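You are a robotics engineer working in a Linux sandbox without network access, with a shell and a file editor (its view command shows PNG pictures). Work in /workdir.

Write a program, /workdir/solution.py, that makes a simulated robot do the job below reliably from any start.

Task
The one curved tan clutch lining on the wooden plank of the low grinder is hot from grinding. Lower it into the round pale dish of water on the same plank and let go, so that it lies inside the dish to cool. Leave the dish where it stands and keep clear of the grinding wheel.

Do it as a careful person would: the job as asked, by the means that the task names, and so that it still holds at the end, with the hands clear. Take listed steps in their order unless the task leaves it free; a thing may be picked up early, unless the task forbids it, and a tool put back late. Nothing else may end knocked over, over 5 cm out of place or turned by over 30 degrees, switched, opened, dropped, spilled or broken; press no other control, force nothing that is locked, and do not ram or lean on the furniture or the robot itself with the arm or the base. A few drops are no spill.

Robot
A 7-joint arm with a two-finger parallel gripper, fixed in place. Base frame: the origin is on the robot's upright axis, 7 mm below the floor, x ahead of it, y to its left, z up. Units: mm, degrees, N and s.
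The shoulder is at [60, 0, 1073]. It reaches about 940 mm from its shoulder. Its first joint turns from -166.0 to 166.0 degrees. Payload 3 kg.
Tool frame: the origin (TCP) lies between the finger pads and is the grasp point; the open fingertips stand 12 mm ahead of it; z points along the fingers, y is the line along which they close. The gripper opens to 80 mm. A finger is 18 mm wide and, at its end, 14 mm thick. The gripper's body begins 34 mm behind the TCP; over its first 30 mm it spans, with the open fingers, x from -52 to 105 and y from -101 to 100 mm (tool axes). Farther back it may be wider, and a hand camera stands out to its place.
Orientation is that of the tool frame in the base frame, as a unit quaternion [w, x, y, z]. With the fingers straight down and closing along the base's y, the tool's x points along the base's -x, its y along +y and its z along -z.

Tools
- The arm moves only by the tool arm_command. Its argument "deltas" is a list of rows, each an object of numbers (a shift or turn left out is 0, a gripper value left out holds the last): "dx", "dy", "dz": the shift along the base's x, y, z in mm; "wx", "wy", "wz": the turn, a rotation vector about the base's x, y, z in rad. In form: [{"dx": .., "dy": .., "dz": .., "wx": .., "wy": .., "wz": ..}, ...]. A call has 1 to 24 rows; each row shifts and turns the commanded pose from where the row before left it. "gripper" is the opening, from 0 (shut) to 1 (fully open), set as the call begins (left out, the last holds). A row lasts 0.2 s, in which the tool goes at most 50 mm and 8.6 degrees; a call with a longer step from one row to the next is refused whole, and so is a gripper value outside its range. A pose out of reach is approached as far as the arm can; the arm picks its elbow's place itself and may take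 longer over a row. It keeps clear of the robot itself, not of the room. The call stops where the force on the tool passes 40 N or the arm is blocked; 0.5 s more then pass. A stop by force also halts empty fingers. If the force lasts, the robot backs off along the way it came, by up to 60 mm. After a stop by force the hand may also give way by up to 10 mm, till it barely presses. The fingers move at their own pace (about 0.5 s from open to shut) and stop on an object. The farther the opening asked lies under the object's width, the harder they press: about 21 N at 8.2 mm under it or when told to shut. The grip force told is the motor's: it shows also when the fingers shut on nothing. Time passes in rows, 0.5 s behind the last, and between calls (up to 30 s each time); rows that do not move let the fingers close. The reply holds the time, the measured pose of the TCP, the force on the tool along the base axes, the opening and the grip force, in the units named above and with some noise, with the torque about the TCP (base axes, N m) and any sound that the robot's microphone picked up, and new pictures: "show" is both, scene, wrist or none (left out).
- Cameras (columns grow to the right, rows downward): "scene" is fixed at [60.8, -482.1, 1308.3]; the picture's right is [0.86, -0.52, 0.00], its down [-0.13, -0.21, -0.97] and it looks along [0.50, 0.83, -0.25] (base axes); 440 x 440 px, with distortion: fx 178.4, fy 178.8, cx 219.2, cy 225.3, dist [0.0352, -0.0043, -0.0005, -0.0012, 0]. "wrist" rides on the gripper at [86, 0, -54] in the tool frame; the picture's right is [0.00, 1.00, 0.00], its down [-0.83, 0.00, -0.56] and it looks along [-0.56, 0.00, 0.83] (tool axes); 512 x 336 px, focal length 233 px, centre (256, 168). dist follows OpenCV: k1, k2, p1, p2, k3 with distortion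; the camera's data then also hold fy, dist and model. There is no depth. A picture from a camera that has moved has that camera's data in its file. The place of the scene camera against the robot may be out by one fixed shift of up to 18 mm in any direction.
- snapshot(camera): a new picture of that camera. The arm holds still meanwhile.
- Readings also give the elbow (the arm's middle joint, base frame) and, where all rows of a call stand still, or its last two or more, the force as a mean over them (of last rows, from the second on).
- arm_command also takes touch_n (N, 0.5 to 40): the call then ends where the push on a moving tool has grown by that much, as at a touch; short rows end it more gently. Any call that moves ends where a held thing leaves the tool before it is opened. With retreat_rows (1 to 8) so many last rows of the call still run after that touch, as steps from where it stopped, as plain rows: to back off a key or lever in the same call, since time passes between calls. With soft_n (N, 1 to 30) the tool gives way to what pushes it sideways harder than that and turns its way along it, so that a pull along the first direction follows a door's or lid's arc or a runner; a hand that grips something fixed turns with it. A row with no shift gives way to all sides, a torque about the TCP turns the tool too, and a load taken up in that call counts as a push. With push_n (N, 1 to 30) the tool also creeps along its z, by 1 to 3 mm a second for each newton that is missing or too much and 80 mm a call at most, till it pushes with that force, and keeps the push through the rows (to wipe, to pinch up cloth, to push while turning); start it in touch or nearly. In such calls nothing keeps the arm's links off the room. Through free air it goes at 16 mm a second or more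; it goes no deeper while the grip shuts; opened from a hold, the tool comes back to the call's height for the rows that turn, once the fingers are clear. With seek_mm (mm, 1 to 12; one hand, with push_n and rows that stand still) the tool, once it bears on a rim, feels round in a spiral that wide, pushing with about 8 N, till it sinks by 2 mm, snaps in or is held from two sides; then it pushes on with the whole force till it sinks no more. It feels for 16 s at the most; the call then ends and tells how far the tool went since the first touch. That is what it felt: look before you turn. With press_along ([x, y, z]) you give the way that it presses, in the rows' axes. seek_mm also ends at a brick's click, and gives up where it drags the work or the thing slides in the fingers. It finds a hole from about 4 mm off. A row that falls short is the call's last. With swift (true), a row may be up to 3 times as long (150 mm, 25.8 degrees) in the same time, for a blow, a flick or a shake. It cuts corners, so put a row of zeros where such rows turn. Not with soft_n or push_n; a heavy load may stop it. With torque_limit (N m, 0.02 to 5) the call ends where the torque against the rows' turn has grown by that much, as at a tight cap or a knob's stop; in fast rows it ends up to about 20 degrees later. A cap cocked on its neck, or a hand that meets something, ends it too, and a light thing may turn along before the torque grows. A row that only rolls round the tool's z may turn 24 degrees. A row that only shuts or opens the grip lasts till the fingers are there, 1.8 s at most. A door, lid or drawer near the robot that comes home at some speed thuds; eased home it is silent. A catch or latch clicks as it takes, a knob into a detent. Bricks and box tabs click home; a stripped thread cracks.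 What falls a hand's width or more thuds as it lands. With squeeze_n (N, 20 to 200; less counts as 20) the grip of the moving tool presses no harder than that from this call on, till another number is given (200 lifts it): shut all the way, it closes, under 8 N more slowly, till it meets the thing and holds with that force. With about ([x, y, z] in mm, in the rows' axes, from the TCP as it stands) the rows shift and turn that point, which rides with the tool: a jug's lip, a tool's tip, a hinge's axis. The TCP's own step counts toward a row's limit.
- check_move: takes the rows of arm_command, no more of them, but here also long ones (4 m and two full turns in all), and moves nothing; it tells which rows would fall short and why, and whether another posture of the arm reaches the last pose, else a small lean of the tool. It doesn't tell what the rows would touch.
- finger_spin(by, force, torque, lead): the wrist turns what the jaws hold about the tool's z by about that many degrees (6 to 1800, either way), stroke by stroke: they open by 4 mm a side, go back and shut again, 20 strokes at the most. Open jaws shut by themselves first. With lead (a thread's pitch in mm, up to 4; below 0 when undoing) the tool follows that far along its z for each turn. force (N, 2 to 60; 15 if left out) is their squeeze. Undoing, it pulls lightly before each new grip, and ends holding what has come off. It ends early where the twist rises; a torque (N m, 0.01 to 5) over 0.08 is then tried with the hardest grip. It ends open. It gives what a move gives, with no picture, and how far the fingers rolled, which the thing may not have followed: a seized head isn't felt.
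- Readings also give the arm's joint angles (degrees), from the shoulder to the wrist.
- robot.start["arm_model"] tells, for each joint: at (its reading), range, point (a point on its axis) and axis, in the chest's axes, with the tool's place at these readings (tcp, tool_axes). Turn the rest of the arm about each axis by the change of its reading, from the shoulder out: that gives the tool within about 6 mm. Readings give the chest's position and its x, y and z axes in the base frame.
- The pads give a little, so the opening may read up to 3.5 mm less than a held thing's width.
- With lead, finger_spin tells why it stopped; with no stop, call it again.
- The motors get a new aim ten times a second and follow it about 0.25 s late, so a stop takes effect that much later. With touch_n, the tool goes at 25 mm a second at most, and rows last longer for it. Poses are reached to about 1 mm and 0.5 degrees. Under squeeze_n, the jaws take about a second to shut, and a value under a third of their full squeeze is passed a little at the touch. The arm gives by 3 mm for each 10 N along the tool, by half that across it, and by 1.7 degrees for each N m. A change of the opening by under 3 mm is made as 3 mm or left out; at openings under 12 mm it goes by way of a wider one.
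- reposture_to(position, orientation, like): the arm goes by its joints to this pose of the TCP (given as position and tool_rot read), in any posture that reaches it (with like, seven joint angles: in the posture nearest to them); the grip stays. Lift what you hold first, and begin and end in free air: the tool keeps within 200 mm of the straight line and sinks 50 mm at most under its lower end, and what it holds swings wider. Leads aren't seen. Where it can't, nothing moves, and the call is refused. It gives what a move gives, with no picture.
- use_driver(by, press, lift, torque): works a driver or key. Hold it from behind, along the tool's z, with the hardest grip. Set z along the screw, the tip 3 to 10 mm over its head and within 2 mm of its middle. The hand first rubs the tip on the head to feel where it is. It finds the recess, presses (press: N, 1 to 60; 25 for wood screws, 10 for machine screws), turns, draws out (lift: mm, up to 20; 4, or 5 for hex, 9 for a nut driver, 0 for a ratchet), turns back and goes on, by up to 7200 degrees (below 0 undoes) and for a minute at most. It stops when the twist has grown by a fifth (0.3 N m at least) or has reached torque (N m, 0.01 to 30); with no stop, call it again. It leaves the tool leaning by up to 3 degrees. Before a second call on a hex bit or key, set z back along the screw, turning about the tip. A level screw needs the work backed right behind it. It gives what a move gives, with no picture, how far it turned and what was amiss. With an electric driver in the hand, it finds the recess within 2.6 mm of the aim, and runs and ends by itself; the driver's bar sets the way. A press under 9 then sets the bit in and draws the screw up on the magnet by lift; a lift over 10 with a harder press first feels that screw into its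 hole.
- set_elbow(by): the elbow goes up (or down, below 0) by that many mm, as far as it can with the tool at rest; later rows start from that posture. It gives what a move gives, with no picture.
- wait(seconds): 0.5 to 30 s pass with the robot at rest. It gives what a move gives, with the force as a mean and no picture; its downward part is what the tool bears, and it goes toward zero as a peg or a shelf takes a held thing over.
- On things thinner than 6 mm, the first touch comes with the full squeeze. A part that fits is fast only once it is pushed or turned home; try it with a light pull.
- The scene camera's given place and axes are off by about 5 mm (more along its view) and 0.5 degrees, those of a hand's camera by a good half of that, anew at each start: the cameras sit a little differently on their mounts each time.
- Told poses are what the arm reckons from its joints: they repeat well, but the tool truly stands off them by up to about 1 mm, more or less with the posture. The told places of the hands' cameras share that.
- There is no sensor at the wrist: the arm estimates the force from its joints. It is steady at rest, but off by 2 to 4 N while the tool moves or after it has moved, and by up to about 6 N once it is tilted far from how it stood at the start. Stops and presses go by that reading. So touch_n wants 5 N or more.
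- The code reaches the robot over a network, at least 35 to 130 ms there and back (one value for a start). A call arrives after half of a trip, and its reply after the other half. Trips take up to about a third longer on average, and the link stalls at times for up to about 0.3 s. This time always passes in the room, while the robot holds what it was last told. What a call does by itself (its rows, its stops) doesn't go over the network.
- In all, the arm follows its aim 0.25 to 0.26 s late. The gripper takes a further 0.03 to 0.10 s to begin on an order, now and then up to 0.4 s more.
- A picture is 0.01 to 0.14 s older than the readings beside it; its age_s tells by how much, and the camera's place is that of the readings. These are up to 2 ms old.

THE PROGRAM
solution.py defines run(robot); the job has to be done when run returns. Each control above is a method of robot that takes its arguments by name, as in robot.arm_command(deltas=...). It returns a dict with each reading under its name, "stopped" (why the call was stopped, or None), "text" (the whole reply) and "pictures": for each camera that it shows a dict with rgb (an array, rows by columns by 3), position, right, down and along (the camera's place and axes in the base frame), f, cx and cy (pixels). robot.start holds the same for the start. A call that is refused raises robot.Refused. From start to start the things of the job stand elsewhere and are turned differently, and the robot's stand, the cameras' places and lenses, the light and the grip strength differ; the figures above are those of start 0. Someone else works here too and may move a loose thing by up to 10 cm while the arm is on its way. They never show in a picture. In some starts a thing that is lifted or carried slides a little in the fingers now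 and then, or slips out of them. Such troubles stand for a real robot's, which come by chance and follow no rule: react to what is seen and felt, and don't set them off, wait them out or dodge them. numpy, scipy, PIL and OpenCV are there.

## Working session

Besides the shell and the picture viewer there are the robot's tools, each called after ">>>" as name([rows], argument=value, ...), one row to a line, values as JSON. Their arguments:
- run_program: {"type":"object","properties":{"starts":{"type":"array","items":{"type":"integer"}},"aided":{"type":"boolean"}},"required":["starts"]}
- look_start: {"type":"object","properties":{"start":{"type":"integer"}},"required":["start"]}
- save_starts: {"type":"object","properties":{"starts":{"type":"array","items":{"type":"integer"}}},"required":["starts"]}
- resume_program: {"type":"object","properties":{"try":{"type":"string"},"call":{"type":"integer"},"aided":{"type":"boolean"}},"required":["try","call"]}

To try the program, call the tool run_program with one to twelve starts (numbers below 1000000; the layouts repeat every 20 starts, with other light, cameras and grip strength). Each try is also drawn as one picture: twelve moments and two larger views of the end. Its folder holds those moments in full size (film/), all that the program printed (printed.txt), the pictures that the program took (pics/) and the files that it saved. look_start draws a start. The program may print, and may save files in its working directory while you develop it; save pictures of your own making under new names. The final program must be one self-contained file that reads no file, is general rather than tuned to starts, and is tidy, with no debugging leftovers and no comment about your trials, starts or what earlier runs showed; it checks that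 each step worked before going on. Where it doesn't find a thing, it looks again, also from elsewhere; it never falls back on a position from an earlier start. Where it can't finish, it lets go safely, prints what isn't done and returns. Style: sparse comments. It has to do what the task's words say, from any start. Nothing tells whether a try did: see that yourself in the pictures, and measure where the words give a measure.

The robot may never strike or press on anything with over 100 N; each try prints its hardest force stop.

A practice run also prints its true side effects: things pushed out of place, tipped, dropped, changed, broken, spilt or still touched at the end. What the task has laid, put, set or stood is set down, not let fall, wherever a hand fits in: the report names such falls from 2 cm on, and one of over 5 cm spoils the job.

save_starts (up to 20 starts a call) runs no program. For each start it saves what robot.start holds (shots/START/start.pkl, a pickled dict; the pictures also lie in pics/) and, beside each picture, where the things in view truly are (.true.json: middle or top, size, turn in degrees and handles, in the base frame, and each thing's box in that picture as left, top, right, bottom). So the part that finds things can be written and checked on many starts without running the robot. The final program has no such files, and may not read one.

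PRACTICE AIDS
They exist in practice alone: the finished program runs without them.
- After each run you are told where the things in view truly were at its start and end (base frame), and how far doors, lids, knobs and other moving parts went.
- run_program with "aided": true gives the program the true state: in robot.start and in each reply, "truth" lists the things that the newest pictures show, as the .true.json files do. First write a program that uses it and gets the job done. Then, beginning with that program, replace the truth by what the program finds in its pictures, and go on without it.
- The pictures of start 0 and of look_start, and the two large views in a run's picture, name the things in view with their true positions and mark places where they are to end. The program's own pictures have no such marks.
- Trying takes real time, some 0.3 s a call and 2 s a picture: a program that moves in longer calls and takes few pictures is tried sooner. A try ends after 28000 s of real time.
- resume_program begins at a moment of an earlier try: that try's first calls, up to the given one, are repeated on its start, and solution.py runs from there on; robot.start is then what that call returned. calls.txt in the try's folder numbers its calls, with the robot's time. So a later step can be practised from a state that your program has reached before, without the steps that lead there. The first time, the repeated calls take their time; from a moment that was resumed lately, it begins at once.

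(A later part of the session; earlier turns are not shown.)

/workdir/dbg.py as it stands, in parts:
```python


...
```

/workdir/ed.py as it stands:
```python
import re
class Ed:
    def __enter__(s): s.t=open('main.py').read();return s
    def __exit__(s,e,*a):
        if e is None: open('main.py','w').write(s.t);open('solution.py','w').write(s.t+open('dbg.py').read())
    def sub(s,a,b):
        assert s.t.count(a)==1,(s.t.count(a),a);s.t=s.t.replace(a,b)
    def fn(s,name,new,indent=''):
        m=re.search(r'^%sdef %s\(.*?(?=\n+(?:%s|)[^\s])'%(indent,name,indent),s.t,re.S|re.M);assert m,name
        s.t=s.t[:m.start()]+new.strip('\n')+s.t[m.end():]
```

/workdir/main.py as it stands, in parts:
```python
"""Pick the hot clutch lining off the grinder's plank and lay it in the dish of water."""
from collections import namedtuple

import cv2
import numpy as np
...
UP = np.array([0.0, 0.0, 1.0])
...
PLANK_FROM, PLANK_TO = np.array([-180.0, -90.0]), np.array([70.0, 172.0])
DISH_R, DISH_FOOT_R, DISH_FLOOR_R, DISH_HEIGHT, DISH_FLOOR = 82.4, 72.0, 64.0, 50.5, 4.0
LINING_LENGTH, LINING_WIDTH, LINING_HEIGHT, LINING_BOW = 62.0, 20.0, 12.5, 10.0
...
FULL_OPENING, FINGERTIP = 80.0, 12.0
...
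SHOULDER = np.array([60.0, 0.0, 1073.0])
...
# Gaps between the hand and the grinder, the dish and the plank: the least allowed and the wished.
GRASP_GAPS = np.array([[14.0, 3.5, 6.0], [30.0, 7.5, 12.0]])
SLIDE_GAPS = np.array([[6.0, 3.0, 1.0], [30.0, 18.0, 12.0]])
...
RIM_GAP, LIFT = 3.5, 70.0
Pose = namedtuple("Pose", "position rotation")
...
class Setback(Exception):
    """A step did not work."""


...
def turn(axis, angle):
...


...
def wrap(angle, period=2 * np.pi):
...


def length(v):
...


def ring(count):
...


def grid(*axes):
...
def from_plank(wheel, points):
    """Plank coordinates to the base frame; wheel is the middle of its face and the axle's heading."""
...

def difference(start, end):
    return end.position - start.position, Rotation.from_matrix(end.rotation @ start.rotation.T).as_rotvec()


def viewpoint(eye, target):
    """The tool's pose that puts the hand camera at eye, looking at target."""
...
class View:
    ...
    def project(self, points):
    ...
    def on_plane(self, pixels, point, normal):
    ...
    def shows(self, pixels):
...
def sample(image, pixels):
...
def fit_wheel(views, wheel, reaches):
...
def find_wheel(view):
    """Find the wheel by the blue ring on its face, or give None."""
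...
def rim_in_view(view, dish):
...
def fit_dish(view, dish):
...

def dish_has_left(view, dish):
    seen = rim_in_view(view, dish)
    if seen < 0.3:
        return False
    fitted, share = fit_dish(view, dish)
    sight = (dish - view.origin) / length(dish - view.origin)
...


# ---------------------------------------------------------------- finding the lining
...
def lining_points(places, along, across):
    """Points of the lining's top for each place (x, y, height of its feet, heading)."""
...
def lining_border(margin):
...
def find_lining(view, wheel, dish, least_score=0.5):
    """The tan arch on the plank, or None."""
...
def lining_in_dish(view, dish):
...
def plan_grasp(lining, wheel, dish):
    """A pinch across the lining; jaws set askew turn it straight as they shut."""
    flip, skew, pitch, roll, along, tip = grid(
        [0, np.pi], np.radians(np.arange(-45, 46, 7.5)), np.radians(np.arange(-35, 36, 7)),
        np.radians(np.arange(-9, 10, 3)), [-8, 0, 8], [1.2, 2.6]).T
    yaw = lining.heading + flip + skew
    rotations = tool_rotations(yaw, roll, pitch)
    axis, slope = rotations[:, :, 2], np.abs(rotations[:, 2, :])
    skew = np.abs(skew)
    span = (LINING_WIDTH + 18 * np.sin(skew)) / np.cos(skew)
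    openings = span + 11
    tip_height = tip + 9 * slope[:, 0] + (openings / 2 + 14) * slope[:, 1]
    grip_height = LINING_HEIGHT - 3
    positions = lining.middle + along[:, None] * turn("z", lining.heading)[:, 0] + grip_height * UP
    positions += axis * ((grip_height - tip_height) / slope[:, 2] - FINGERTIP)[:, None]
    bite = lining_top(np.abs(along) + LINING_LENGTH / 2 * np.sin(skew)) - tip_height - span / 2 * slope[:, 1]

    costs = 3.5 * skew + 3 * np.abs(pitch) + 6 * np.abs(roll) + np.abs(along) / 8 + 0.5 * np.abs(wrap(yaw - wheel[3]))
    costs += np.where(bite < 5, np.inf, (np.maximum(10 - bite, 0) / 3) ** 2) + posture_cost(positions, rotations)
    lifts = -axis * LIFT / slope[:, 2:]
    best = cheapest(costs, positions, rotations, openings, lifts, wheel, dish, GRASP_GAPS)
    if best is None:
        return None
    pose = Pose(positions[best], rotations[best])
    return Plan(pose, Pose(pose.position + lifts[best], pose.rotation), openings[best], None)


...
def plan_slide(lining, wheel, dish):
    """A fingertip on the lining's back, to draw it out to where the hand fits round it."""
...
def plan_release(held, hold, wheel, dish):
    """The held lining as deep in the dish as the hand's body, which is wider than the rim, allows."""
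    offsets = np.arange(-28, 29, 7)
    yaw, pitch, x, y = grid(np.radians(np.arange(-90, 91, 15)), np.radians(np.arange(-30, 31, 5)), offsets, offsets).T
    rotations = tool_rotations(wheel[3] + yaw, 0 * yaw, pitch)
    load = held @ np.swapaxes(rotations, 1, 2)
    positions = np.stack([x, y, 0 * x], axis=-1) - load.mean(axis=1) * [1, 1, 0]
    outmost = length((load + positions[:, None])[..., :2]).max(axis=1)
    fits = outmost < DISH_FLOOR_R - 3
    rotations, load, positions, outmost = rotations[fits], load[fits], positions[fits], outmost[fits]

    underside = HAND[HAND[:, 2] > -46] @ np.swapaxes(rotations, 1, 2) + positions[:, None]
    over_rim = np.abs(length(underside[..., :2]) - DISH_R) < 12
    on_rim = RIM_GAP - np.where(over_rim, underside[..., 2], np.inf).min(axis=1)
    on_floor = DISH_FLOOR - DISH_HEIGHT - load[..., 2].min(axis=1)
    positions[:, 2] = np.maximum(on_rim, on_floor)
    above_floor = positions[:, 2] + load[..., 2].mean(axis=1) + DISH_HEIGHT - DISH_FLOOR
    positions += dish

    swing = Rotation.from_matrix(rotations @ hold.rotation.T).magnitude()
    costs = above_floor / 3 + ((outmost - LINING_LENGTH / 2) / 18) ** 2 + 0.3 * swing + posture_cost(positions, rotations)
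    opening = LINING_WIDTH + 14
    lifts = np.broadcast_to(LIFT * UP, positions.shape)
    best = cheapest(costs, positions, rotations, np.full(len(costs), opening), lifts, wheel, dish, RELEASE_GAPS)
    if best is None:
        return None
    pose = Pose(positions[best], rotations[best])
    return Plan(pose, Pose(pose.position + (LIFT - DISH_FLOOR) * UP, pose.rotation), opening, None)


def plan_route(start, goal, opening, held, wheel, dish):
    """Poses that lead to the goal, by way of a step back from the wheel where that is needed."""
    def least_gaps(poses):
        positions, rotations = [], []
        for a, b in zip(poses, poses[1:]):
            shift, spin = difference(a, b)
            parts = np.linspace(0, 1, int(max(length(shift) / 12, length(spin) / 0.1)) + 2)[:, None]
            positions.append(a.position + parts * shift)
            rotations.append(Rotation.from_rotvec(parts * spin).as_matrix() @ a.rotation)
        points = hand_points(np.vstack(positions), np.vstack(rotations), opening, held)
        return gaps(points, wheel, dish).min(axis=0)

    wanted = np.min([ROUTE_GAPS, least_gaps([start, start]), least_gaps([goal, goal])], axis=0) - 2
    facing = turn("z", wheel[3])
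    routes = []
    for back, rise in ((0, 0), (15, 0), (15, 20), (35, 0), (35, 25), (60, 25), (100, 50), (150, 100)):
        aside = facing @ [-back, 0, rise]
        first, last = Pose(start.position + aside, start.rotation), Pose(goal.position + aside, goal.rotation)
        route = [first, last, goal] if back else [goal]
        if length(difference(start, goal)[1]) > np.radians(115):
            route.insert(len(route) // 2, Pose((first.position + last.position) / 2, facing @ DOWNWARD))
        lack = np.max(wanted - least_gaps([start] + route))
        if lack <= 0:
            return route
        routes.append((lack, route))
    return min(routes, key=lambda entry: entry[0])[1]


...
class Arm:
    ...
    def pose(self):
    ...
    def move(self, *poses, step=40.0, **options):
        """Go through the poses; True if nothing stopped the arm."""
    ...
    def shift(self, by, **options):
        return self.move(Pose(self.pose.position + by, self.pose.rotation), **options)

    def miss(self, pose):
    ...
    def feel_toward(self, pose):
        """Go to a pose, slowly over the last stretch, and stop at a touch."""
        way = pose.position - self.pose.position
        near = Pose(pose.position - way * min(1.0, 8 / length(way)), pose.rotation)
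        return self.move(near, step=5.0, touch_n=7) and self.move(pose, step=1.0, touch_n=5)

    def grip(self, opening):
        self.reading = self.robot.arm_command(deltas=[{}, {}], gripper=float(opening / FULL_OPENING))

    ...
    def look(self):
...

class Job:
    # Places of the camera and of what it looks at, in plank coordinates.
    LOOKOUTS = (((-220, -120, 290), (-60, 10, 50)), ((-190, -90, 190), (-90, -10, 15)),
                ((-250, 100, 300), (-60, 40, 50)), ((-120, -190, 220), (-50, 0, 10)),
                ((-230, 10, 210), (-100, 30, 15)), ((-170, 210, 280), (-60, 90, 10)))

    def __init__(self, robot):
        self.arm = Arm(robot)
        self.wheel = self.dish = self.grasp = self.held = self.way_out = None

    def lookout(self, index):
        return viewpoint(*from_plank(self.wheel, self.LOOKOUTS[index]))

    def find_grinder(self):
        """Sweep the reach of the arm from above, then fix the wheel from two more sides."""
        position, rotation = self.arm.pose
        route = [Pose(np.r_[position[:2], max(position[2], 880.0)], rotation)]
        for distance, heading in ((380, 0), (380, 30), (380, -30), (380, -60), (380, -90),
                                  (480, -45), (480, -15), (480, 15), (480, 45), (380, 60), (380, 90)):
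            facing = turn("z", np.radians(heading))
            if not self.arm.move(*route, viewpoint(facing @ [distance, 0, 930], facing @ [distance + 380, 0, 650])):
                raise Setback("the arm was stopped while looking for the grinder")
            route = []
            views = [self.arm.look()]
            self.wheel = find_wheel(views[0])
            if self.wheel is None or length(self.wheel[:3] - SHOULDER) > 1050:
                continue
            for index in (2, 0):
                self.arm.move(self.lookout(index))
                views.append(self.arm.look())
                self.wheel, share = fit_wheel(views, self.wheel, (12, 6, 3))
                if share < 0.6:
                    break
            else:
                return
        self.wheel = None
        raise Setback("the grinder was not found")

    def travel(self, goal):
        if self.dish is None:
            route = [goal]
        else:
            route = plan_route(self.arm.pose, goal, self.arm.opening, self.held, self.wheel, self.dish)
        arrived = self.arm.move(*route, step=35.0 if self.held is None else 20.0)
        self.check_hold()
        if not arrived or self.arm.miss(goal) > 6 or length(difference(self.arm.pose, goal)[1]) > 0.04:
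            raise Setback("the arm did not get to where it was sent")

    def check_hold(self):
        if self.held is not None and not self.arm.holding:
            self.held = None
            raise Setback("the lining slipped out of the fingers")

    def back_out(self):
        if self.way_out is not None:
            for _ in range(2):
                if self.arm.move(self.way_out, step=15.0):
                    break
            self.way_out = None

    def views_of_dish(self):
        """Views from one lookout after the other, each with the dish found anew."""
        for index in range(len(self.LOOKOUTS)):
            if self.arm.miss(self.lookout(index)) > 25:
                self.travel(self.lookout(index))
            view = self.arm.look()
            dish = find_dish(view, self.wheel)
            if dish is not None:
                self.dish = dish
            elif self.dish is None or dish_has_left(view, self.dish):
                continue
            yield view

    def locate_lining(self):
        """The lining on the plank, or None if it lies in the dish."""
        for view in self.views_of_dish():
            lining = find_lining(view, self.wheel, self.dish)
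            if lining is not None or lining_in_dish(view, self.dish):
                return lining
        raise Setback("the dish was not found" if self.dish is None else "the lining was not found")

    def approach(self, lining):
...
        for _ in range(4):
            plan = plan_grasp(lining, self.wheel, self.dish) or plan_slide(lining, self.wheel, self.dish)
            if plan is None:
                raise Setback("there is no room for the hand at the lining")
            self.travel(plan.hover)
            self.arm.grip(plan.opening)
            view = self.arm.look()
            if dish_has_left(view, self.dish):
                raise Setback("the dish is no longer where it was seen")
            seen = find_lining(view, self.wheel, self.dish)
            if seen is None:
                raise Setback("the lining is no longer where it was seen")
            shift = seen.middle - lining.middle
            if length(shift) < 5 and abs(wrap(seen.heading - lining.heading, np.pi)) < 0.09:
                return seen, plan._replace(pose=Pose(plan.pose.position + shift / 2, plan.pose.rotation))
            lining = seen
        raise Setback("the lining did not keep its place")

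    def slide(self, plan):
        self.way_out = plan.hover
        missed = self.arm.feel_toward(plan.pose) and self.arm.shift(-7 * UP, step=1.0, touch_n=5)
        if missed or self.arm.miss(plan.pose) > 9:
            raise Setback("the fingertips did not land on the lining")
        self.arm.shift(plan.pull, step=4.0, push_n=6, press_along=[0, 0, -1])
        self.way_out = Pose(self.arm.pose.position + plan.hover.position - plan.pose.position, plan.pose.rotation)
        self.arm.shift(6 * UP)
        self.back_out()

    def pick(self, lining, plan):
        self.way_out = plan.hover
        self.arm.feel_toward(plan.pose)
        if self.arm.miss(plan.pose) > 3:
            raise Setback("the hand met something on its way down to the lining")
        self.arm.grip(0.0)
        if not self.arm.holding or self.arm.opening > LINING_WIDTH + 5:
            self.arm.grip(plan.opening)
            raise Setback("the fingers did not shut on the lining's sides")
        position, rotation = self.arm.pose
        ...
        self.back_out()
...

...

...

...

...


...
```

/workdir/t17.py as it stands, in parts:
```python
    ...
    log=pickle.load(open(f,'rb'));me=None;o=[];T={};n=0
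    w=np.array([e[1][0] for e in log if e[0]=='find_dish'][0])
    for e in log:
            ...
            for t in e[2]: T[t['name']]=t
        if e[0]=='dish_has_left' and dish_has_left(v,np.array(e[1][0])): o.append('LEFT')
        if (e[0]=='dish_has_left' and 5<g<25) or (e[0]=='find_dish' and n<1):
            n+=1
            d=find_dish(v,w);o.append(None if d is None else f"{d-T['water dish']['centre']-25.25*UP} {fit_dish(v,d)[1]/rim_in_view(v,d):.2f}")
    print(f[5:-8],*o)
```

View /workdir/m0.png

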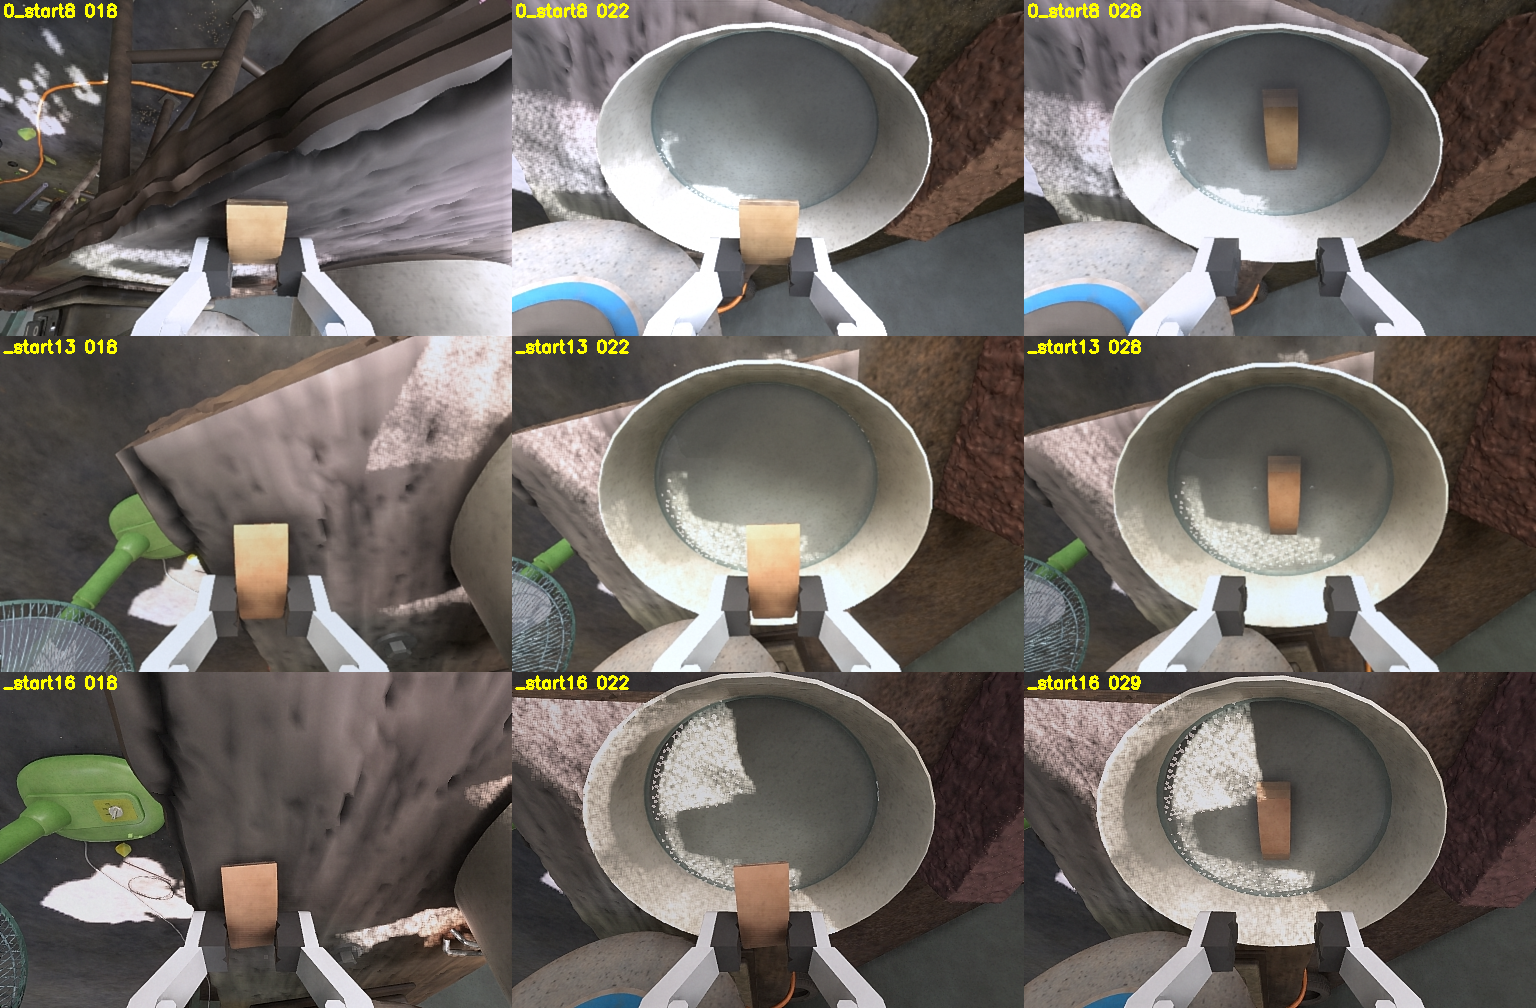

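```bash
cd /workdir && cat > e3.py <<'E'
from ed import Ed
import re
with Ed() as e:
    e.fn('find_dish','''
def find_dish(view, wheel, last_seen=None):
    """The middle of the dish's rim, or None."""
    middles = from_plank(wheel, grid(*map(np.arange, PLANK_FROM - 30, PLANK_TO + 30, (3, 3)), [DISH_HEIGHT]))
    inner, outer = (view.project(middles[:, None] + r * ring(40)) for r in (DISH_R - 4, DISH_R + 3))
    fall = np.clip(sample(view.light, inner) - sample(view.light, outer), -0.1, 0.4)
    score = np.mean(fall * view.shows(outer), axis=1)
    guesses = [] if last_seen is None else [last_seen]
    while len(guesses) < 4 and score.max() > 0.08:
        guesses.append(middles[score.argmax()])
        score[length(middles - guesses[-1]) < 12] = -1
    best, best_share = None, 0.4
    for guess in guesses:
        dish, share = fit_dish(view, guess)
        if share > max(best_share, 0.65 * rim_in_view(view, dish)) and abs(dish[2] - guess[2]) < 10:
            best, best_share = view.on_plane(view.project(dish), guess, UP), share
    return best
''')
    e.fn('dish_has_left','''
def dish_has_left(view, dish):
    """True where the view shows enough of the dish's place to tell that it is not there."""
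    seen, sight = rim_in_view(view, dish), (dish - view.origin) / length(dish - view.origin)
    if seen < 0.3 or sight[2] > -0.2:
        return False
    fitted, share = fit_dish(view, dish)
    return share < 0.5 * seen or length(np.cross(fitted - dish, sight)) > 7
''')
    e.sub('''    flip, skew, pitch, roll, along, tip = grid(''','''    flip, skew, pitch, roll, along = grid(''')
    e.sub("[-8, 0, 8], [1.2, 2.6]).T","[-8, 0, 8]).T")
    e.sub("np.arange(-9, 10, 3)","np.arange(-9, 10, 1.5)")
    e.sub("tip_height = tip + 9","tip_height = 9")
    e.sub("np.where(bite < 5, np.inf, (np.maximum(10 - bite, 0) / 3) ** 2)","np.where(bite < 6, np.inf, (np.maximum(11 - bite, 0) / 3) ** 2)")
    e.sub("[[14.0, 3.5, 6.0], [30.0, 7.5, 12.0]]","[[14.0, 3.0, 6.0], [30.0, 6.5, 12.0]]")
    e.sub('''    def grip(self, opening):''','''    def touch_down(self, pose, further):
        """Feel toward a pose and, if need be, further down; True at a touch."""
        return not (self.feel_toward(pose) and self.shift(-further * UP, step=1.0, touch_n=5))

    def grip(self, opening):''')
    i=e.t.index('class Job:')
    e.t=e.t[:i]+'''class Job:
    # Places of the camera and of what it looks at, in plank coordinates.
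    LOOKOUTS = (((-220, -120, 290), (-60, 10, 50)), ((-190, -90, 190), (-90, -10, 15)),
                ((-230, 10, 210), (-100, 30, 15)), ((-120, -190, 220), (-50, 0, 10)),
                ((-170, 210, 280), (-60, 90, 10)), ((-250, 100, 300), (-60, 40, 50)))
    ATTEMPTS = 12

    def __init__(self, robot):
        self.arm = Arm(robot)
        self.wheel = self.dish = self.grasp = self.held = self.way_out = self.doubted = None
        self.setbacks = 0

    def lookout(self, index):
        return viewpoint(*from_plank(self.wheel, self.LOOKOUTS[index % len(self.LOOKOUTS)]))

    def find_grinder(self):
        """Sweep the reach of the arm from above, then fix the wheel from two more sides."""
        position, rotation = self.arm.pose
        route = [Pose(np.r_[position[:2], max(position[2], 880.0)], rotation)]
        for distance, heading in ((380, 0), (380, 30), (380, -30), (380, -60), (380, -90),
                                  (480, -45), (480, -15), (480, 15), (480, 45), (380, 60), (380, 90)):
            facing = turn("z", np.radians(heading))
            if not self.arm.move(*route, viewpoint(facing @ [distance, 0, 930], facing @ [distance + 380, 0, 650])):
                raise Failure("the arm was stopped while looking for the grinder")
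            route = []
            views = [self.arm.look()]
            self.wheel = find_wheel(views[0])
            if self.wheel is not None and length(self.wheel[:3] - SHOULDER) < 1050:
                for index in (-1, 0):
                    self.arm.move(self.lookout(index))
                    views.append(self.arm.look())
                    self.wheel, share = fit_wheel(views, self.wheel, (12, 6, 3))
                    if share < 0.6:
                        break
                else:
                    return
            self.wheel = None
        raise Failure("the grinder was not found")

    def travel(self, goal):
        if self.dish is None:
            route = [goal]
        else:
            route = plan_route(self.arm.pose, goal, self.arm.opening, self.held, self.wheel, self.dish)
        arrived = self.arm.move(*route, step=35.0 if self.held is None else 20.0)
        self.check_hold()
        if not arrived or self.arm.miss(goal) > 6 or length(difference(self.arm.pose, goal)[1]) > 0.04:
            raise Setback("the arm did not get to where it was sent")

    def check_hold(self):
        if self.held is not None and not self.arm.holding:
            self.held = None
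            raise Setback("the lining slipped out of the fingers")

    def back_out(self):
        if self.way_out is not None:
            for _ in range(2):
                if self.arm.move(self.way_out, step=15.0):
                    break
            self.way_out = None

    def locate_lining(self):
        """The lining on the plank, or None if it lies in the dish. Each setback makes another lookout the first."""
        for index in range(self.setbacks, self.setbacks + 2 * len(self.LOOKOUTS)):
            if self.arm.miss(self.lookout(index)) > 25:
                self.travel(self.lookout(index))
            view = self.arm.look()
            dish = find_dish(view, self.wheel, self.dish)
            if dish is None:
                continue
            self.dish = dish
            lining = find_lining(view, self.wheel, dish)
            if lining is not None or (self.grasp is not None and lining_in_dish(view, dish)):
                return lining
        raise Failure("the dish was not found" if self.dish is None else "the lining was not found")

    def approach(self, lining):
        """Hover over the lining and check that it and the dish are still there; gives the lining and the plan."""
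        for _ in range(4):
            plan = plan_grasp(lining, self.wheel, self.dish) or plan_slide(lining, self.wheel, self.dish)
            if plan is None:
                raise Setback("there is no room for the hand at the lining")
            self.travel(plan.hover)
            self.arm.grip(plan.opening)
            view = self.arm.look()
            seen = None if dish_has_left(view, self.dish) else find_lining(view, self.wheel, self.dish)
            if seen is None:
                # Two lookouts that agree outweigh an unclear close view.
                earlier, self.doubted = self.doubted, np.array([lining.middle, self.dish])
                if earlier is None or length(earlier - self.doubted).max() > 6:
                    raise Setback("the lining or the dish is no longer where it was seen")
                return lining, plan
            shift = seen.middle - lining.middle
            if length(shift) < 5 and abs(wrap(seen.heading - lining.heading, np.pi)) < 0.1:
                return seen, plan._replace(pose=shifted(plan.pose, 0.6 * shift))
            lining = seen
        raise Setback("the lining did not keep its place")

    def slide(self, plan):
        self.way_out = plan.hover
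        if not self.arm.touch_down(plan.pose, 7) or self.arm.miss(plan.pose) > 9:
            raise Setback("the fingertips did not land on the lining")
        self.arm.shift(plan.pull, step=4.0, push_n=6, press_along=[0, 0, -1])
        self.way_out = shifted(plan.hover, self.arm.pose.position - plan.pose.position)
        self.arm.shift(6 * UP)
        self.back_out()

    def pick(self, lining, plan):
        self.way_out = plan.hover
        self.arm.touch_down(plan.pose, 2.5)
        if self.arm.miss(plan.pose) > 4.5:
            raise Setback("the hand met something on its way down to the lining")
        self.arm.grip(0.0)
        if not self.arm.holding or self.arm.opening > LINING_WIDTH + 5:
            self.arm.grip(plan.opening)
            raise Setback("the fingers did not shut on the lining's sides")
        position, rotation = self.arm.pose
        top = lining_points(np.r_[lining.middle, np.arctan2(rotation[0, 1], -rotation[1, 1])], *lining_border(0.0))
        self.grasp, self.held = plan, (np.vstack([top, top - 2.5 * UP]) - position) @ rotation
        self.back_out()
        self.check_hold()

    def carry(self):
        """Bring the lining over the dish, as a close view shows it; gives the plan for letting go."""
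        for _ in range(3):
            plan = plan_release(self.held, self.arm.pose, self.wheel, self.dish)
            if plan is None:
                raise Setback("the hand cannot get into the dish")
            self.travel(plan.hover)
            dish = find_dish(self.arm.look(), self.wheel, self.dish)
            if dish is None:
                break
            shift, self.dish = dish - self.dish, dish
            if length(shift) < 6:
                return plan._replace(pose=shifted(plan.pose, shift))
        raise Setback("the dish is no longer where it was seen")

    def lay_in_dish(self, plan):
        self.way_out = plan.hover
        self.arm.feel_toward(plan.pose)
        self.check_hold()
        if self.arm.miss(plan.pose) > LINING_LENGTH / 2:
            raise Setback("the hand met something on its way down into the dish")
        self.let_go(plan)

    def let_go(self, plan):
        self.arm.grip(plan.opening)
        self.held = None
        self.back_out()

    def recover(self):
        """Take the hand clear, and set the lining back on the plank if it is still held."""
        self.back_out()
        if self.held is not None and self.arm.holding:
            with suppress(Setback):
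                self.travel(self.grasp.hover)
        if self.held is not None and self.arm.holding:
            self.way_out = self.grasp.hover
            self.arm.feel_toward(self.grasp.pose)
            self.let_go(self.grasp)
        self.held = None

    def attempt(self):
        """Take the job on from where it stands; True once the lining is seen in the dish."""
        lining = self.locate_lining()
        if lining is None:
            return True
        lining, plan = self.approach(lining)
        if plan.pull is not None:
            self.slide(plan)
            return False
        self.pick(lining, plan)
        self.lay_in_dish(self.carry())
        return lining_in_dish(self.arm.look(), self.dish)

    def work(self):
        self.find_grinder()
        reason = "no attempt brought it there"
        for _ in range(self.ATTEMPTS):
            try:
                if self.attempt():
                    return
            except Setback as setback:
                reason = str(setback)
                print(f"Setback: {reason}.")
                self.setbacks += 1
                self.recover()
        raise Failure(reason)

    def withdraw(self):
        self.recover()
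        if self.wheel is not None:
            self.travel(self.lookout(-1))
        self.arm.grip(FULL_OPENING)


def run(robot):
    job = Job(robot)
    try:
        job.work()
        print("Done: the lining lies in the dish.")
    except (Failure, robot.Refused) as reason:
        print(f"Not done: the lining is not known to be in the dish ({reason}).")
    try:
        job.withdraw()
    except (Setback, robot.Refused) as reason:
        print(f"Not done: the hand is not withdrawn ({reason}).")
'''
    e.sub('''from collections import namedtuple
''','''from collections import namedtuple
from contextlib import suppress
''')
    e.sub('''    """A step did not work."""
''','''    """A step did not work and can be tried again."""


class Failure(Exception):
    """The job cannot be finished."""
''')
    e.sub('''def difference(start, end):''','''def shifted(pose, by):
    return Pose(pose.position + by, pose.rotation)


def difference(start, end):''')
    e.sub("self.move(Pose(self.pose.position + by, self.pose.rotation), **options)","self.move(shifted(self.pose, by), **options)")
    e.sub("Pose(pose.position - way * min(1.0, 8 / length(way)), pose.rotation)","shifted(pose, -way * min(1.0, 8 / length(way)))")
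    e.sub("Pose(pose.position + lifts[best], pose.rotation)","shifted(pose, lifts[best])")
    e.sub("Pose(pose.position + (LIFT - DISH_FLOOR) * UP, pose.rotation)","shifted(pose, (LIFT - DISH_FLOOR) * UP)")
    e.sub("Pose(start.position + aside, start.rotation), Pose(goal.position + aside, goal.rotation)","shifted(start, aside), shifted(goal, aside)")
E
python e3.py && python t10.py && sed -i 's/d=find_dish(v,w);/d=find_dish(v,w,np.array(e[1][0]) if e[0]=="dish_has_left" else None);/' t17.py && python t17.py 'runs/009*' 'runs/010*' | grep -E 'None|LEFT'; python -c "import solution"
```

```text
0 [  2.  31. -31.] 0 [25.  17.7 11.7] 3.0s -> [-129.9  -48.6] [-28.   7.  -0.] 31 [39.   6.7 42.3] 0.1s 
2 [ 42.   0. -14.] 50 [26.3 44.4 33.6] 0.3s 
3 [-4.  8. -7.] 31 [24.   3.6 44.1] 0.4s 
5 [-63.   8.   0.] 31 [20.8  5.2 42.9] 0.3s 
7 [ 58.  -0. -15.] 0 [29.5 17.2 44.1] 2.9s -> [-129.4  -29.4] [-17.   6.   0.] 31 [51.5  5.8 41.8] 0.0s 
8 [ 47.   0. -21.] 44 [25.3 13.  28.3] 0.2s 
9 [  9.   9. -11.] 0 [28.8 17.5 47. ] 3.4s -> [-143.4  -33.4] [ 84.   0. -14.] 40 [31.9 32.6 42.5] 0.1s 
10 [ 43.   2. -40.] 0 [28.9 17.8 22.1] 2.9s -> [-129.4  -52. ] [-20.   6.   0.] 31 [48.9  5.2 44.1] 0.1s 
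14 [ 49.  34. -48.] 80 [ 7.3 10.5  3.6] 3.4s -> [-77.1 -40.4] [ 58.   0. -35.] 31 [25.   4.6 25.7] 0.3s 
15 [ -0.  19. -26.] 0 [28.3 17.9 22.4] 3.2s -> [-130.7  -60.9] [-2.  6.  0.] 31 [61.2  4.7 45.9] 0.1s 
17 [-4. 20.  0.] 0 [29.4 17.6 39. ] 3.3s -> [-148.8  -40.1] [96. -4.  0.] 31 [24.6 11.8 45.7] 0.0s 
19 [-9. 19.  1.] 0 [28.2 18.5 38.7] 3.6s -> [-132.3  -43.8] [-42.   6.   0.] 31 [23.8  5.4 42.1] 0.1s 
```

>>> run_program(starts=[5,10,14,54,20,23,25,26,27,28,30,33], aided=true)

```text
start 5: the program ran to its end; ended at 37 s after 25 calls; force stops 0; side effects: none; picture: runs/011_start5/film.png
truly, at the start (base frame, mm): clutch lining middle [552.0, 215.0, 555.0], turned -77.0 degrees; water dish middle [607.0, 323.0, 574.0], turned -42.0 degrees
truly, at the end (base frame, mm): clutch lining middle [607.0, 325.0, 559.0], turned -73.0 degrees; water dish middle [607.0, 323.0, 574.0], turned -42.0 degrees; low grinder wheel middle [878.0, 144.0, 673.0], turned to -0.0 degrees (shut 0.0, open 360.0)
truly, parts that move: low grinder wheel turns from 0 (shut) to 360 (open) degrees: -0 at the start, -0 to -0 on the way, -0 at the end; low grinder switch turns from -12 (shut) to 12 (open) degrees: -12 at the start, -12 to -12 on the way, -12 at the end
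Done: the lining lies in the dish.

start 10: the program ran to its end; ended at 66 s after 41 calls; force stops 0; side effects: none; picture: runs/011_start10/film.png
truly, at the start (base frame, mm): clutch lining middle [694.0, 219.0, 548.0], turned 152.0 degrees; water dish middle [672.0, 373.0, 566.0], turned -99.0 degrees
truly, at the end (base frame, mm): clutch lining middle [671.0, 373.0, 552.0], turned 158.0 degrees; water dish middle [672.0, 373.0, 566.0], turned -99.0 degrees; low grinder wheel middle [945.0, 244.0, 666.0], turned to -0.0 degrees (shut 0.0, open 360.0); low grinder switch middle [949.0, 184.0, 578.0], turned to -12.0 degrees (shut -12.0, open 12.0)
truly, parts that move: low grinder wheel turns from 0 (shut) to 360 (open) degrees: -0 at the start, -0 to -0 on the way, -0 at the end; low grinder switch turns from -12 (shut) to 12 (open) degrees: -12 at the start, -12 to -12 on the way, -12 at the end
Setback: the lining or the dish is no longer where it was seen.
Done: the lining lies in the dish.

start 14: the program ran to its end; ended at 64 s after 35 calls; force stops 0; side effects: none; picture: runs/011_start14/film.png
truly, at the start (base frame, mm): clutch lining middle [688.0, 166.0, 559.0], turned -138.0 degrees; water dish middle [617.0, 249.0, 578.0], turned -142.0 degrees
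truly, at the end (base frame, mm): clutch lining middle [610.0, 250.0, 563.0], turned -151.0 degrees; water dish middle [617.0, 249.0, 578.0], turned -142.0 degrees; low grinder wheel middle [897.0, 93.0, 677.0], turned to -0.0 degrees (shut 0.0, open 360.0); low grinder switch middle [892.0, 33.0, 590.0], turned to -12.0 degrees (shut -12.0, open 12.0)
truly, parts that move: low grinder wheel turns from 0 (shut) to 360 (open) degrees: -0 at the start, -0 to -0 on the way, -0 at the end; low grinder switch turns from -12 (shut) to 12 (open) degrees: -12 at the start, -12 to -12 on the way, -12 at the end
Done: the lining lies in the dish.

start 54: the program ran to its end; ended at 56 s after 35 calls; force stops 0; side effects: none; picture: runs/011_start54/film.png
truly, at the start (base frame, mm): clutch lining middle [688.0, 166.0, 558.0], turned -138.0 degrees; water dish middle [617.0, 249.0, 577.0], turned -142.0 degrees; fan rotor middle [663.0, -394.0, 537.0], turned to 0.0 degrees (shut 0.0, open 360.0)
truly, at the end (base frame, mm): clutch lining middle [608.0, 250.0, 562.0], turned -164.0 degrees; water dish middle [617.0, 249.0, 577.0], turned -142.0 degrees; low grinder wheel middle [897.0, 93.0, 677.0], turned to -0.0 degrees (shut 0.0, open 360.0); low grinder switch middle [892.0, 33.0, 589.0], turned to -12.0 degrees (shut -12.0, open 12.0)
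truly, parts that move: fan rotor turns from 0 (shut) to 360 (open) degrees: 0 at the start, 0 to 0 on the way, 0 at the end; low grinder wheel turns from 0 (shut) to 360 (open) degrees: -0 at the start, -0 to -0 on the way, -0 at the end; low grinder switch turns from -12 (shut) to 12 (open) degrees: -12 at the start, -12 to -12 on the way, -12 at the end
Done: the lining lies in the dish.

start 20: the program ran to its end; ended at 62 s after 36 calls; force stops 0; side effects: none; picture: runs/011_start20/film.png
truly, at the start (base frame, mm): clutch lining middle [672.0, 227.0, 552.0], turned -35.0 degrees; water dish middle [645.0, 353.0, 571.0], turned -79.0 degrees
truly, at the end (base frame, mm): clutch lining middle [644.0, 354.0, 556.0], turned -38.0 degrees; water dish middle [645.0, 353.0, 571.0], turned -79.0 degrees; low grinder wheel middle [915.0, 234.0, 671.0], turned to -0.0 degrees (shut 0.0, open 360.0)
truly, parts that move: low grinder wheel turns from 0 (shut) to 360 (open) degrees: -0 at the start, -0 to -0 on the way, -0 at the end; low grinder switch turns from -12 (shut) to 12 (open) degrees: -12 at the start, -12 to -12 on the way, -12 at the end
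Done: the lining lies in the dish.

start 23: the program ran to its end; ended at 39 s after 25 calls; force stops 0; side effects: none; picture: runs/011_start23/film.png
truly, at the start (base frame, mm): clutch lining middle [706.0, 95.0, 564.0], turned -24.0 degrees; water dish middle [715.0, 221.0, 583.0], turned 170.0 degrees
truly, at the end (base frame, mm): clutch lining middle [714.0, 221.0, 568.0], turned -20.0 degrees; water dish middle [715.0, 221.0, 583.0], turned 170.0 degrees; low grinder wheel middle [969.0, 51.0, 683.0], turned to -0.0 degrees (shut 0.0, open 360.0)
truly, parts that move: low grinder wheel turns from 0 (shut) to 360 (open) degrees: -0 at the start, -0 to -0 on the way, -0 at the end; low grinder switch turns from -12 (shut) to 12 (open) degrees: -12 at the start, -12 to -12 on the way, -12 at the end
Done: the lining lies in the dish.

start 25: the program ran to its end; ended at 39 s after 25 calls; force stops 0; side effects: none; picture: runs/011_start25/film.png
truly, at the start (base frame, mm): clutch lining middle [552.0, 215.0, 550.0], turned -77.0 degrees; water dish middle [607.0, 323.0, 569.0], turned -42.0 degrees
truly, at the end (base frame, mm): clutch lining middle [607.0, 324.0, 554.0], turned -73.0 degrees; water dish middle [607.0, 323.0, 569.0], turned -42.0 degrees; low grinder wheel middle [878.0, 144.0, 669.0], turned to -0.0 degrees (shut 0.0, open 360.0)
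truly, parts that move: low grinder wheel turns from 0 (shut) to 360 (open) degrees: -0 at the start, -0 to -0 on the way, -0 at the end; low grinder switch turns from -12 (shut) to 12 (open) degrees: -12 at the start, -12 to -12 on the way, -12 at the end
Done: the lining lies in the dish.

start 26: the program ran to its end; ended at 37 s after 25 calls; force stops 0; side effects: none; picture: runs/011_start26/film.png
truly, at the start (base frame, mm): clutch lining middle [641.0, 232.0, 561.0], turned -13.0 degrees; water dish middle [703.0, 338.0, 580.0], turned -175.0 degrees
truly, at the end (base frame, mm): clutch lining middle [704.0, 332.0, 565.0], turned -15.0 degrees; water dish middle [703.0, 338.0, 580.0], turned -175.0 degrees; low grinder wheel middle [950.0, 180.0, 679.0], turned to -0.0 degrees (shut 0.0, open 360.0)
truly, parts that move: low grinder wheel turns from 0 (shut) to 360 (open) degrees: -0 at the start, -0 to -0 on the way, -0 at the end; low grinder switch turns from -12 (shut) to 12 (open) degrees: -12 at the start, -12 to -12 on the way, -12 at the end
Done: the lining lies in the dish.

start 27: the program ran to its end; ended at 54 s after 36 calls; force stops 0; side effects: none; picture: runs/011_start27/film.png
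truly, at the start (base frame, mm): clutch lining middle [685.0, 221.0, 550.0], turned -32.0 degrees; water dish middle [743.0, 321.0, 569.0], turned 134.0 degrees
truly, at the end (base frame, mm): clutch lining middle [735.0, 315.0, 554.0], turned 5.0 degrees; water dish middle [743.0, 321.0, 569.0], turned 134.0 degrees; low grinder wheel middle [993.0, 133.0, 668.0], turned to -0.0 degrees (shut 0.0, open 360.0)
truly, parts that move: low grinder wheel turns from 0 (shut) to 360 (open) degrees: -0 at the start, -0 to -0 on the way, -0 at the end; low grinder switch turns from -12 (shut) to 12 (open) degrees: -12 at the start, -12 to -12 on the way, -12 at the end
Done: the lining lies in the dish.

start 28: the program ran to its end; ended at 37 s after 25 calls; force stops 0; side effects: none; picture: runs/011_start28/film.png
truly, at the start (base frame, mm): clutch lining middle [706.0, 200.0, 547.0], turned 65.0 degrees; water dish middle [728.0, 339.0, 566.0], turned -50.0 degrees
truly, at the end (base frame, mm): clutch lining middle [723.0, 338.0, 551.0], turned 2.0 degrees; water dish middle [728.0, 339.0, 566.0], turned -50.0 degrees; low grinder wheel middle [983.0, 180.0, 665.0], turned to -0.0 degrees (shut 0.0, open 360.0)
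truly, parts that move: low grinder wheel turns from 0 (shut) to 360 (open) degrees: -0 at the start, -0 to -0 on the way, -0 at the end; low grinder switch turns from -12 (shut) to 12 (open) degrees: -12 at the start, -12 to -12 on the way, -12 at the end
Done: the lining lies in the dish.

start 30: the program ran to its end; ended at 59 s after 36 calls; force stops 0; side effects: none; picture: runs/011_start30/film.png
truly, at the start (base frame, mm): clutch lining middle [694.0, 219.0, 562.0], turned 152.0 degrees; water dish middle [672.0, 373.0, 580.0], turned -99.0 degrees
truly, at the end (base frame, mm): clutch lining middle [669.0, 374.0, 566.0], turned 159.0 degrees; water dish middle [672.0, 373.0, 580.0], turned -99.0 degrees; low grinder wheel middle [945.0, 244.0, 680.0], turned to -0.0 degrees (shut 0.0, open 360.0)
truly, parts that move: low grinder wheel turns from 0 (shut) to 360 (open) degrees: -0 at the start, -0 to -0 on the way, -0 at the end; low grinder switch turns from -12 (shut) to 12 (open) degrees: -12 at the start, -12 to -12 on the way, -12 at the end
Done: the lining lies in the dish.

start 33: the program ran to its end; ended at 37 s after 25 calls; force stops 0; side effects: none; picture: runs/011_start33/film.png
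truly, at the start (base frame, mm): clutch lining middle [639.0, 68.0, 547.0], turned -62.0 degrees; water dish middle [696.0, 206.0, 566.0], turned -167.0 degrees
truly, at the end (base frame, mm): clutch lining middle [694.0, 211.0, 551.0], turned -31.0 degrees; water dish middle [696.0, 206.0, 566.0], turned -167.0 degrees; low grinder wheel middle [937.0, 21.0, 666.0], turned to -0.0 degrees (shut 0.0, open 360.0)
truly, parts that move: low grinder wheel turns from 0 (shut) to 360 (open) degrees: -0 at the start, -0 to -0 on the way, -0 at the end; low grinder switch turns from -12 (shut) to 12 (open) degrees: -12 at the start, -12 to -12 on the way, -12 at the end
Done: the lining lies in the dish.
```

```bash
cd /workdir && python show.py 'runs/011*' | cut -c1-700; python t16.py 'runs/011*'; python t13.py 'runs/011*' | grep corner
```

```text
start10 D(-96,91) L(-53,-59,-20|0.79) grasp-None 0s sli(44, 0, -40) z27.5 w29 d17 2s g0.0 L- D(-95,89) L(-53,-60,-20|0.66) grasp-None 0s sli(0, 17, -32) z30.6 w29 d18 2s g0.0 L(-53,-61,-18|0.74) STOP@29.7 D(-95,89) L(-125,-51,-20|0.60) gra(-20, 6, 0) z15.0 w45 d5 L(-125,-52,-20|0.86) g18.9 rel(-15, 0, 0) z20.0 w40 D(-95,89) A1136
start14 D(-121,71) L(-29,11,58|0.65) grasp-None 0s sli(46, 34, -48) z50.9 w7 d10 2s L(-27,10,54|0.66) STOP@52.0 D(-121,71) L(-80,-40,59|0.87) gra(59, 0, -35) z15.0 w25 d9 L(-80,-40,59|0.79) STOP@15.8 g18.9 rel(45, 0, -20) z30.7 w35 D(-120,71) A1185
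start20 D(-92,81) L(-46,-40,-28|0.89) grasp-None 0s sli(3, 31, -32) z31.7 w25 d17 2s g0.0 L(-47,-38,-24|0.73) STOP@32.5 D(-92,81) L(-128,-49,-27|0.75) gra(-27, 8, 0) z15.7 w38 d6 L(-127,-49,-27|0.87) STOP@16.2 g18.9 rel(-30, 0, 0) z21.2 w35 D(-92,82) A1145
start23 D(-105,69) L(-68,-52,-4|0.76) gra(-4, 8, -7) z16.7 w18 d3 L(-68,-53,-3|0.87) STOP@16.1 g18.9 rel(0, 0, -5) z22.2 w44 via15 D(-105,68) A1167
start25 D(-114,110) L(-141,-8,-65|0.76) gra(-65, 7, 0) z15.7 w19 d5 L(-141,-10,-64|0.70) STOP@15.8 g18.9 rel(-60, 0, 0) z20.7 w46 D(-115,109) A596
start26 D(-86,96) L(-121,-21,1|0.72) gra(46, 0, 0) z12.0 w32 d6 L(-120,-21,0|0.79) STOP@12.2 g18.9 rel(0, 0, 0) z20.0 w30 D(-85,96) A1145
start27 D(-98,116) L(-128,5,-17|0.79) grasp-None 0s sli(58, 0, -16) z26.5 w30 d17 2s g0.0 L(-128,5,-17|0.87) STOP@25.6 D(-98,116) L(-128,-26,-19|0.54) gra(-19, 6, 0) z15.0 w50 d5 L(-128,-28,-17|0.88) g18.9 rel(15, 0, -10) z23.7 w41 D(-98,116) A1152
start28 D(-92,100) L(-82,-40,77|0.86) gra(47, 0, -21) z14.4 w23 d11 L(-83,-41,77|0.77) STOP@14.0 g19.1 rel(15, 0, -10) z24.1 w35 D(-92,99) A1166
start30 D(-97,90) L(-53,-59,-20|0.84) grasp-None 0s sli(45, 0, -41) z27.5 w30 d18 2s g0.0 L(-52,-57,-15|0.54) STOP@27.9 D(-97,89) L(-103,-57,-20|0.86) gra(-13, 6, 0) z15.2 w34 d5 L(-101,-58,-20|0.89) g18.8 rel(-15, 0, 0) z20.0 w42 via15 D(-95,90) A1149
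start33 D(-96,100) L(-106,-49,-44|0.95) gra(-21, 4, 0) z14.6 w25 d4 L(-105,-51,-44|0.97) STOP@13.7 g19.1 rel(-15, 0, 0) z20.0 w41 via15 D(-96,99) A1186
start5 D(-113,111) L(-141,-6,-65|0.88) gra(-65, 8, 0) z15.7 w19 d5 L(-142,-10,-65|0.92) g19.0 rel(-60, 0, 0) z20.0 w46 D(-113,109) A1159
start54 D(-121,71) L(-29,11,57|0.74) grasp-None 0s sli(47, 34, -49) z51.1 w7 d10 2s L(-27,9,54|0.75) STOP@52.7 D(-121,71) L(-82,-40,59|0.86) gra(59, 0, -35) z15.0 w26 d10 L(-82,-41,59|0.78) STOP@15.4 g18.7 rel(45, 0, -20) z29.6 w35 D(-120,71) A1156
011_start10 [ 0.6 -0.3  7.7] tilt6 g18.9 F44.3 |
011_start14 [-4.6 -0.4 13.9] tilt15 g18.9 F31.2 |
011_start20 [ 1.3 -0.7 10.3] tilt8 g18.9 F43.1 |
011_start23 [2.2 0.  9.3] tilt5 g19.2 F33.1 |
011_start25 [-0.3 -0.4  9.5] tilt7 g18.9 F43.1 |
011_start26 [-0.8 -0.5  7.6] tilt2 g18.9 F38.0 |
011_start27 [ 1.3 -0.4  8.7] tilt11 g18.9 F33.1 |
011_start28 [ 1.  -0.4  9.6] tilt11 g19.1 F39.1 |
011_start30 [ 2.5 -0.4  8.1] tilt4 g18.5 F39.5 |
011_start33 [ 3.5 -0.2  7.5] tilt4 g19.1 F27.9 |
011_start5 [ 0.5 -1.  10. ] tilt8 g19.0 F37.8 |
011_start54 [-3.1 -0.3 13. ] tilt14 g18.7 F39.3 |
start10 corner [0.4 0.8 5.8] pull [71.  17.6  0.1] seen err [ 1.2 -0.3 -5.5]
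start14 corner [19.3  1.9  3.3] pull [ 70.4 -17.1  -0.7] seen err [-2.1  2.  -7.3]
start20 corner [-4.   0.4  6.1] pull [-68.6 -45.    0.2] seen err [ 0.4  1.7 -6.4]
start27 corner [12.6 -1.7  6.6] pull [  8.7 -31.2   0. ] seen err [-0.6  1.1 -4.9]
start30 corner [-13.8   3.6   6.1] pull [51.  12.6 -0.1] seen err [ 0.3 -3.2 -6.8]
start54 corner [18.4  1.6  4.3] pull [ 71.4 -18.   -0.7] seen err [-1.2  2.3 -6.2]
```

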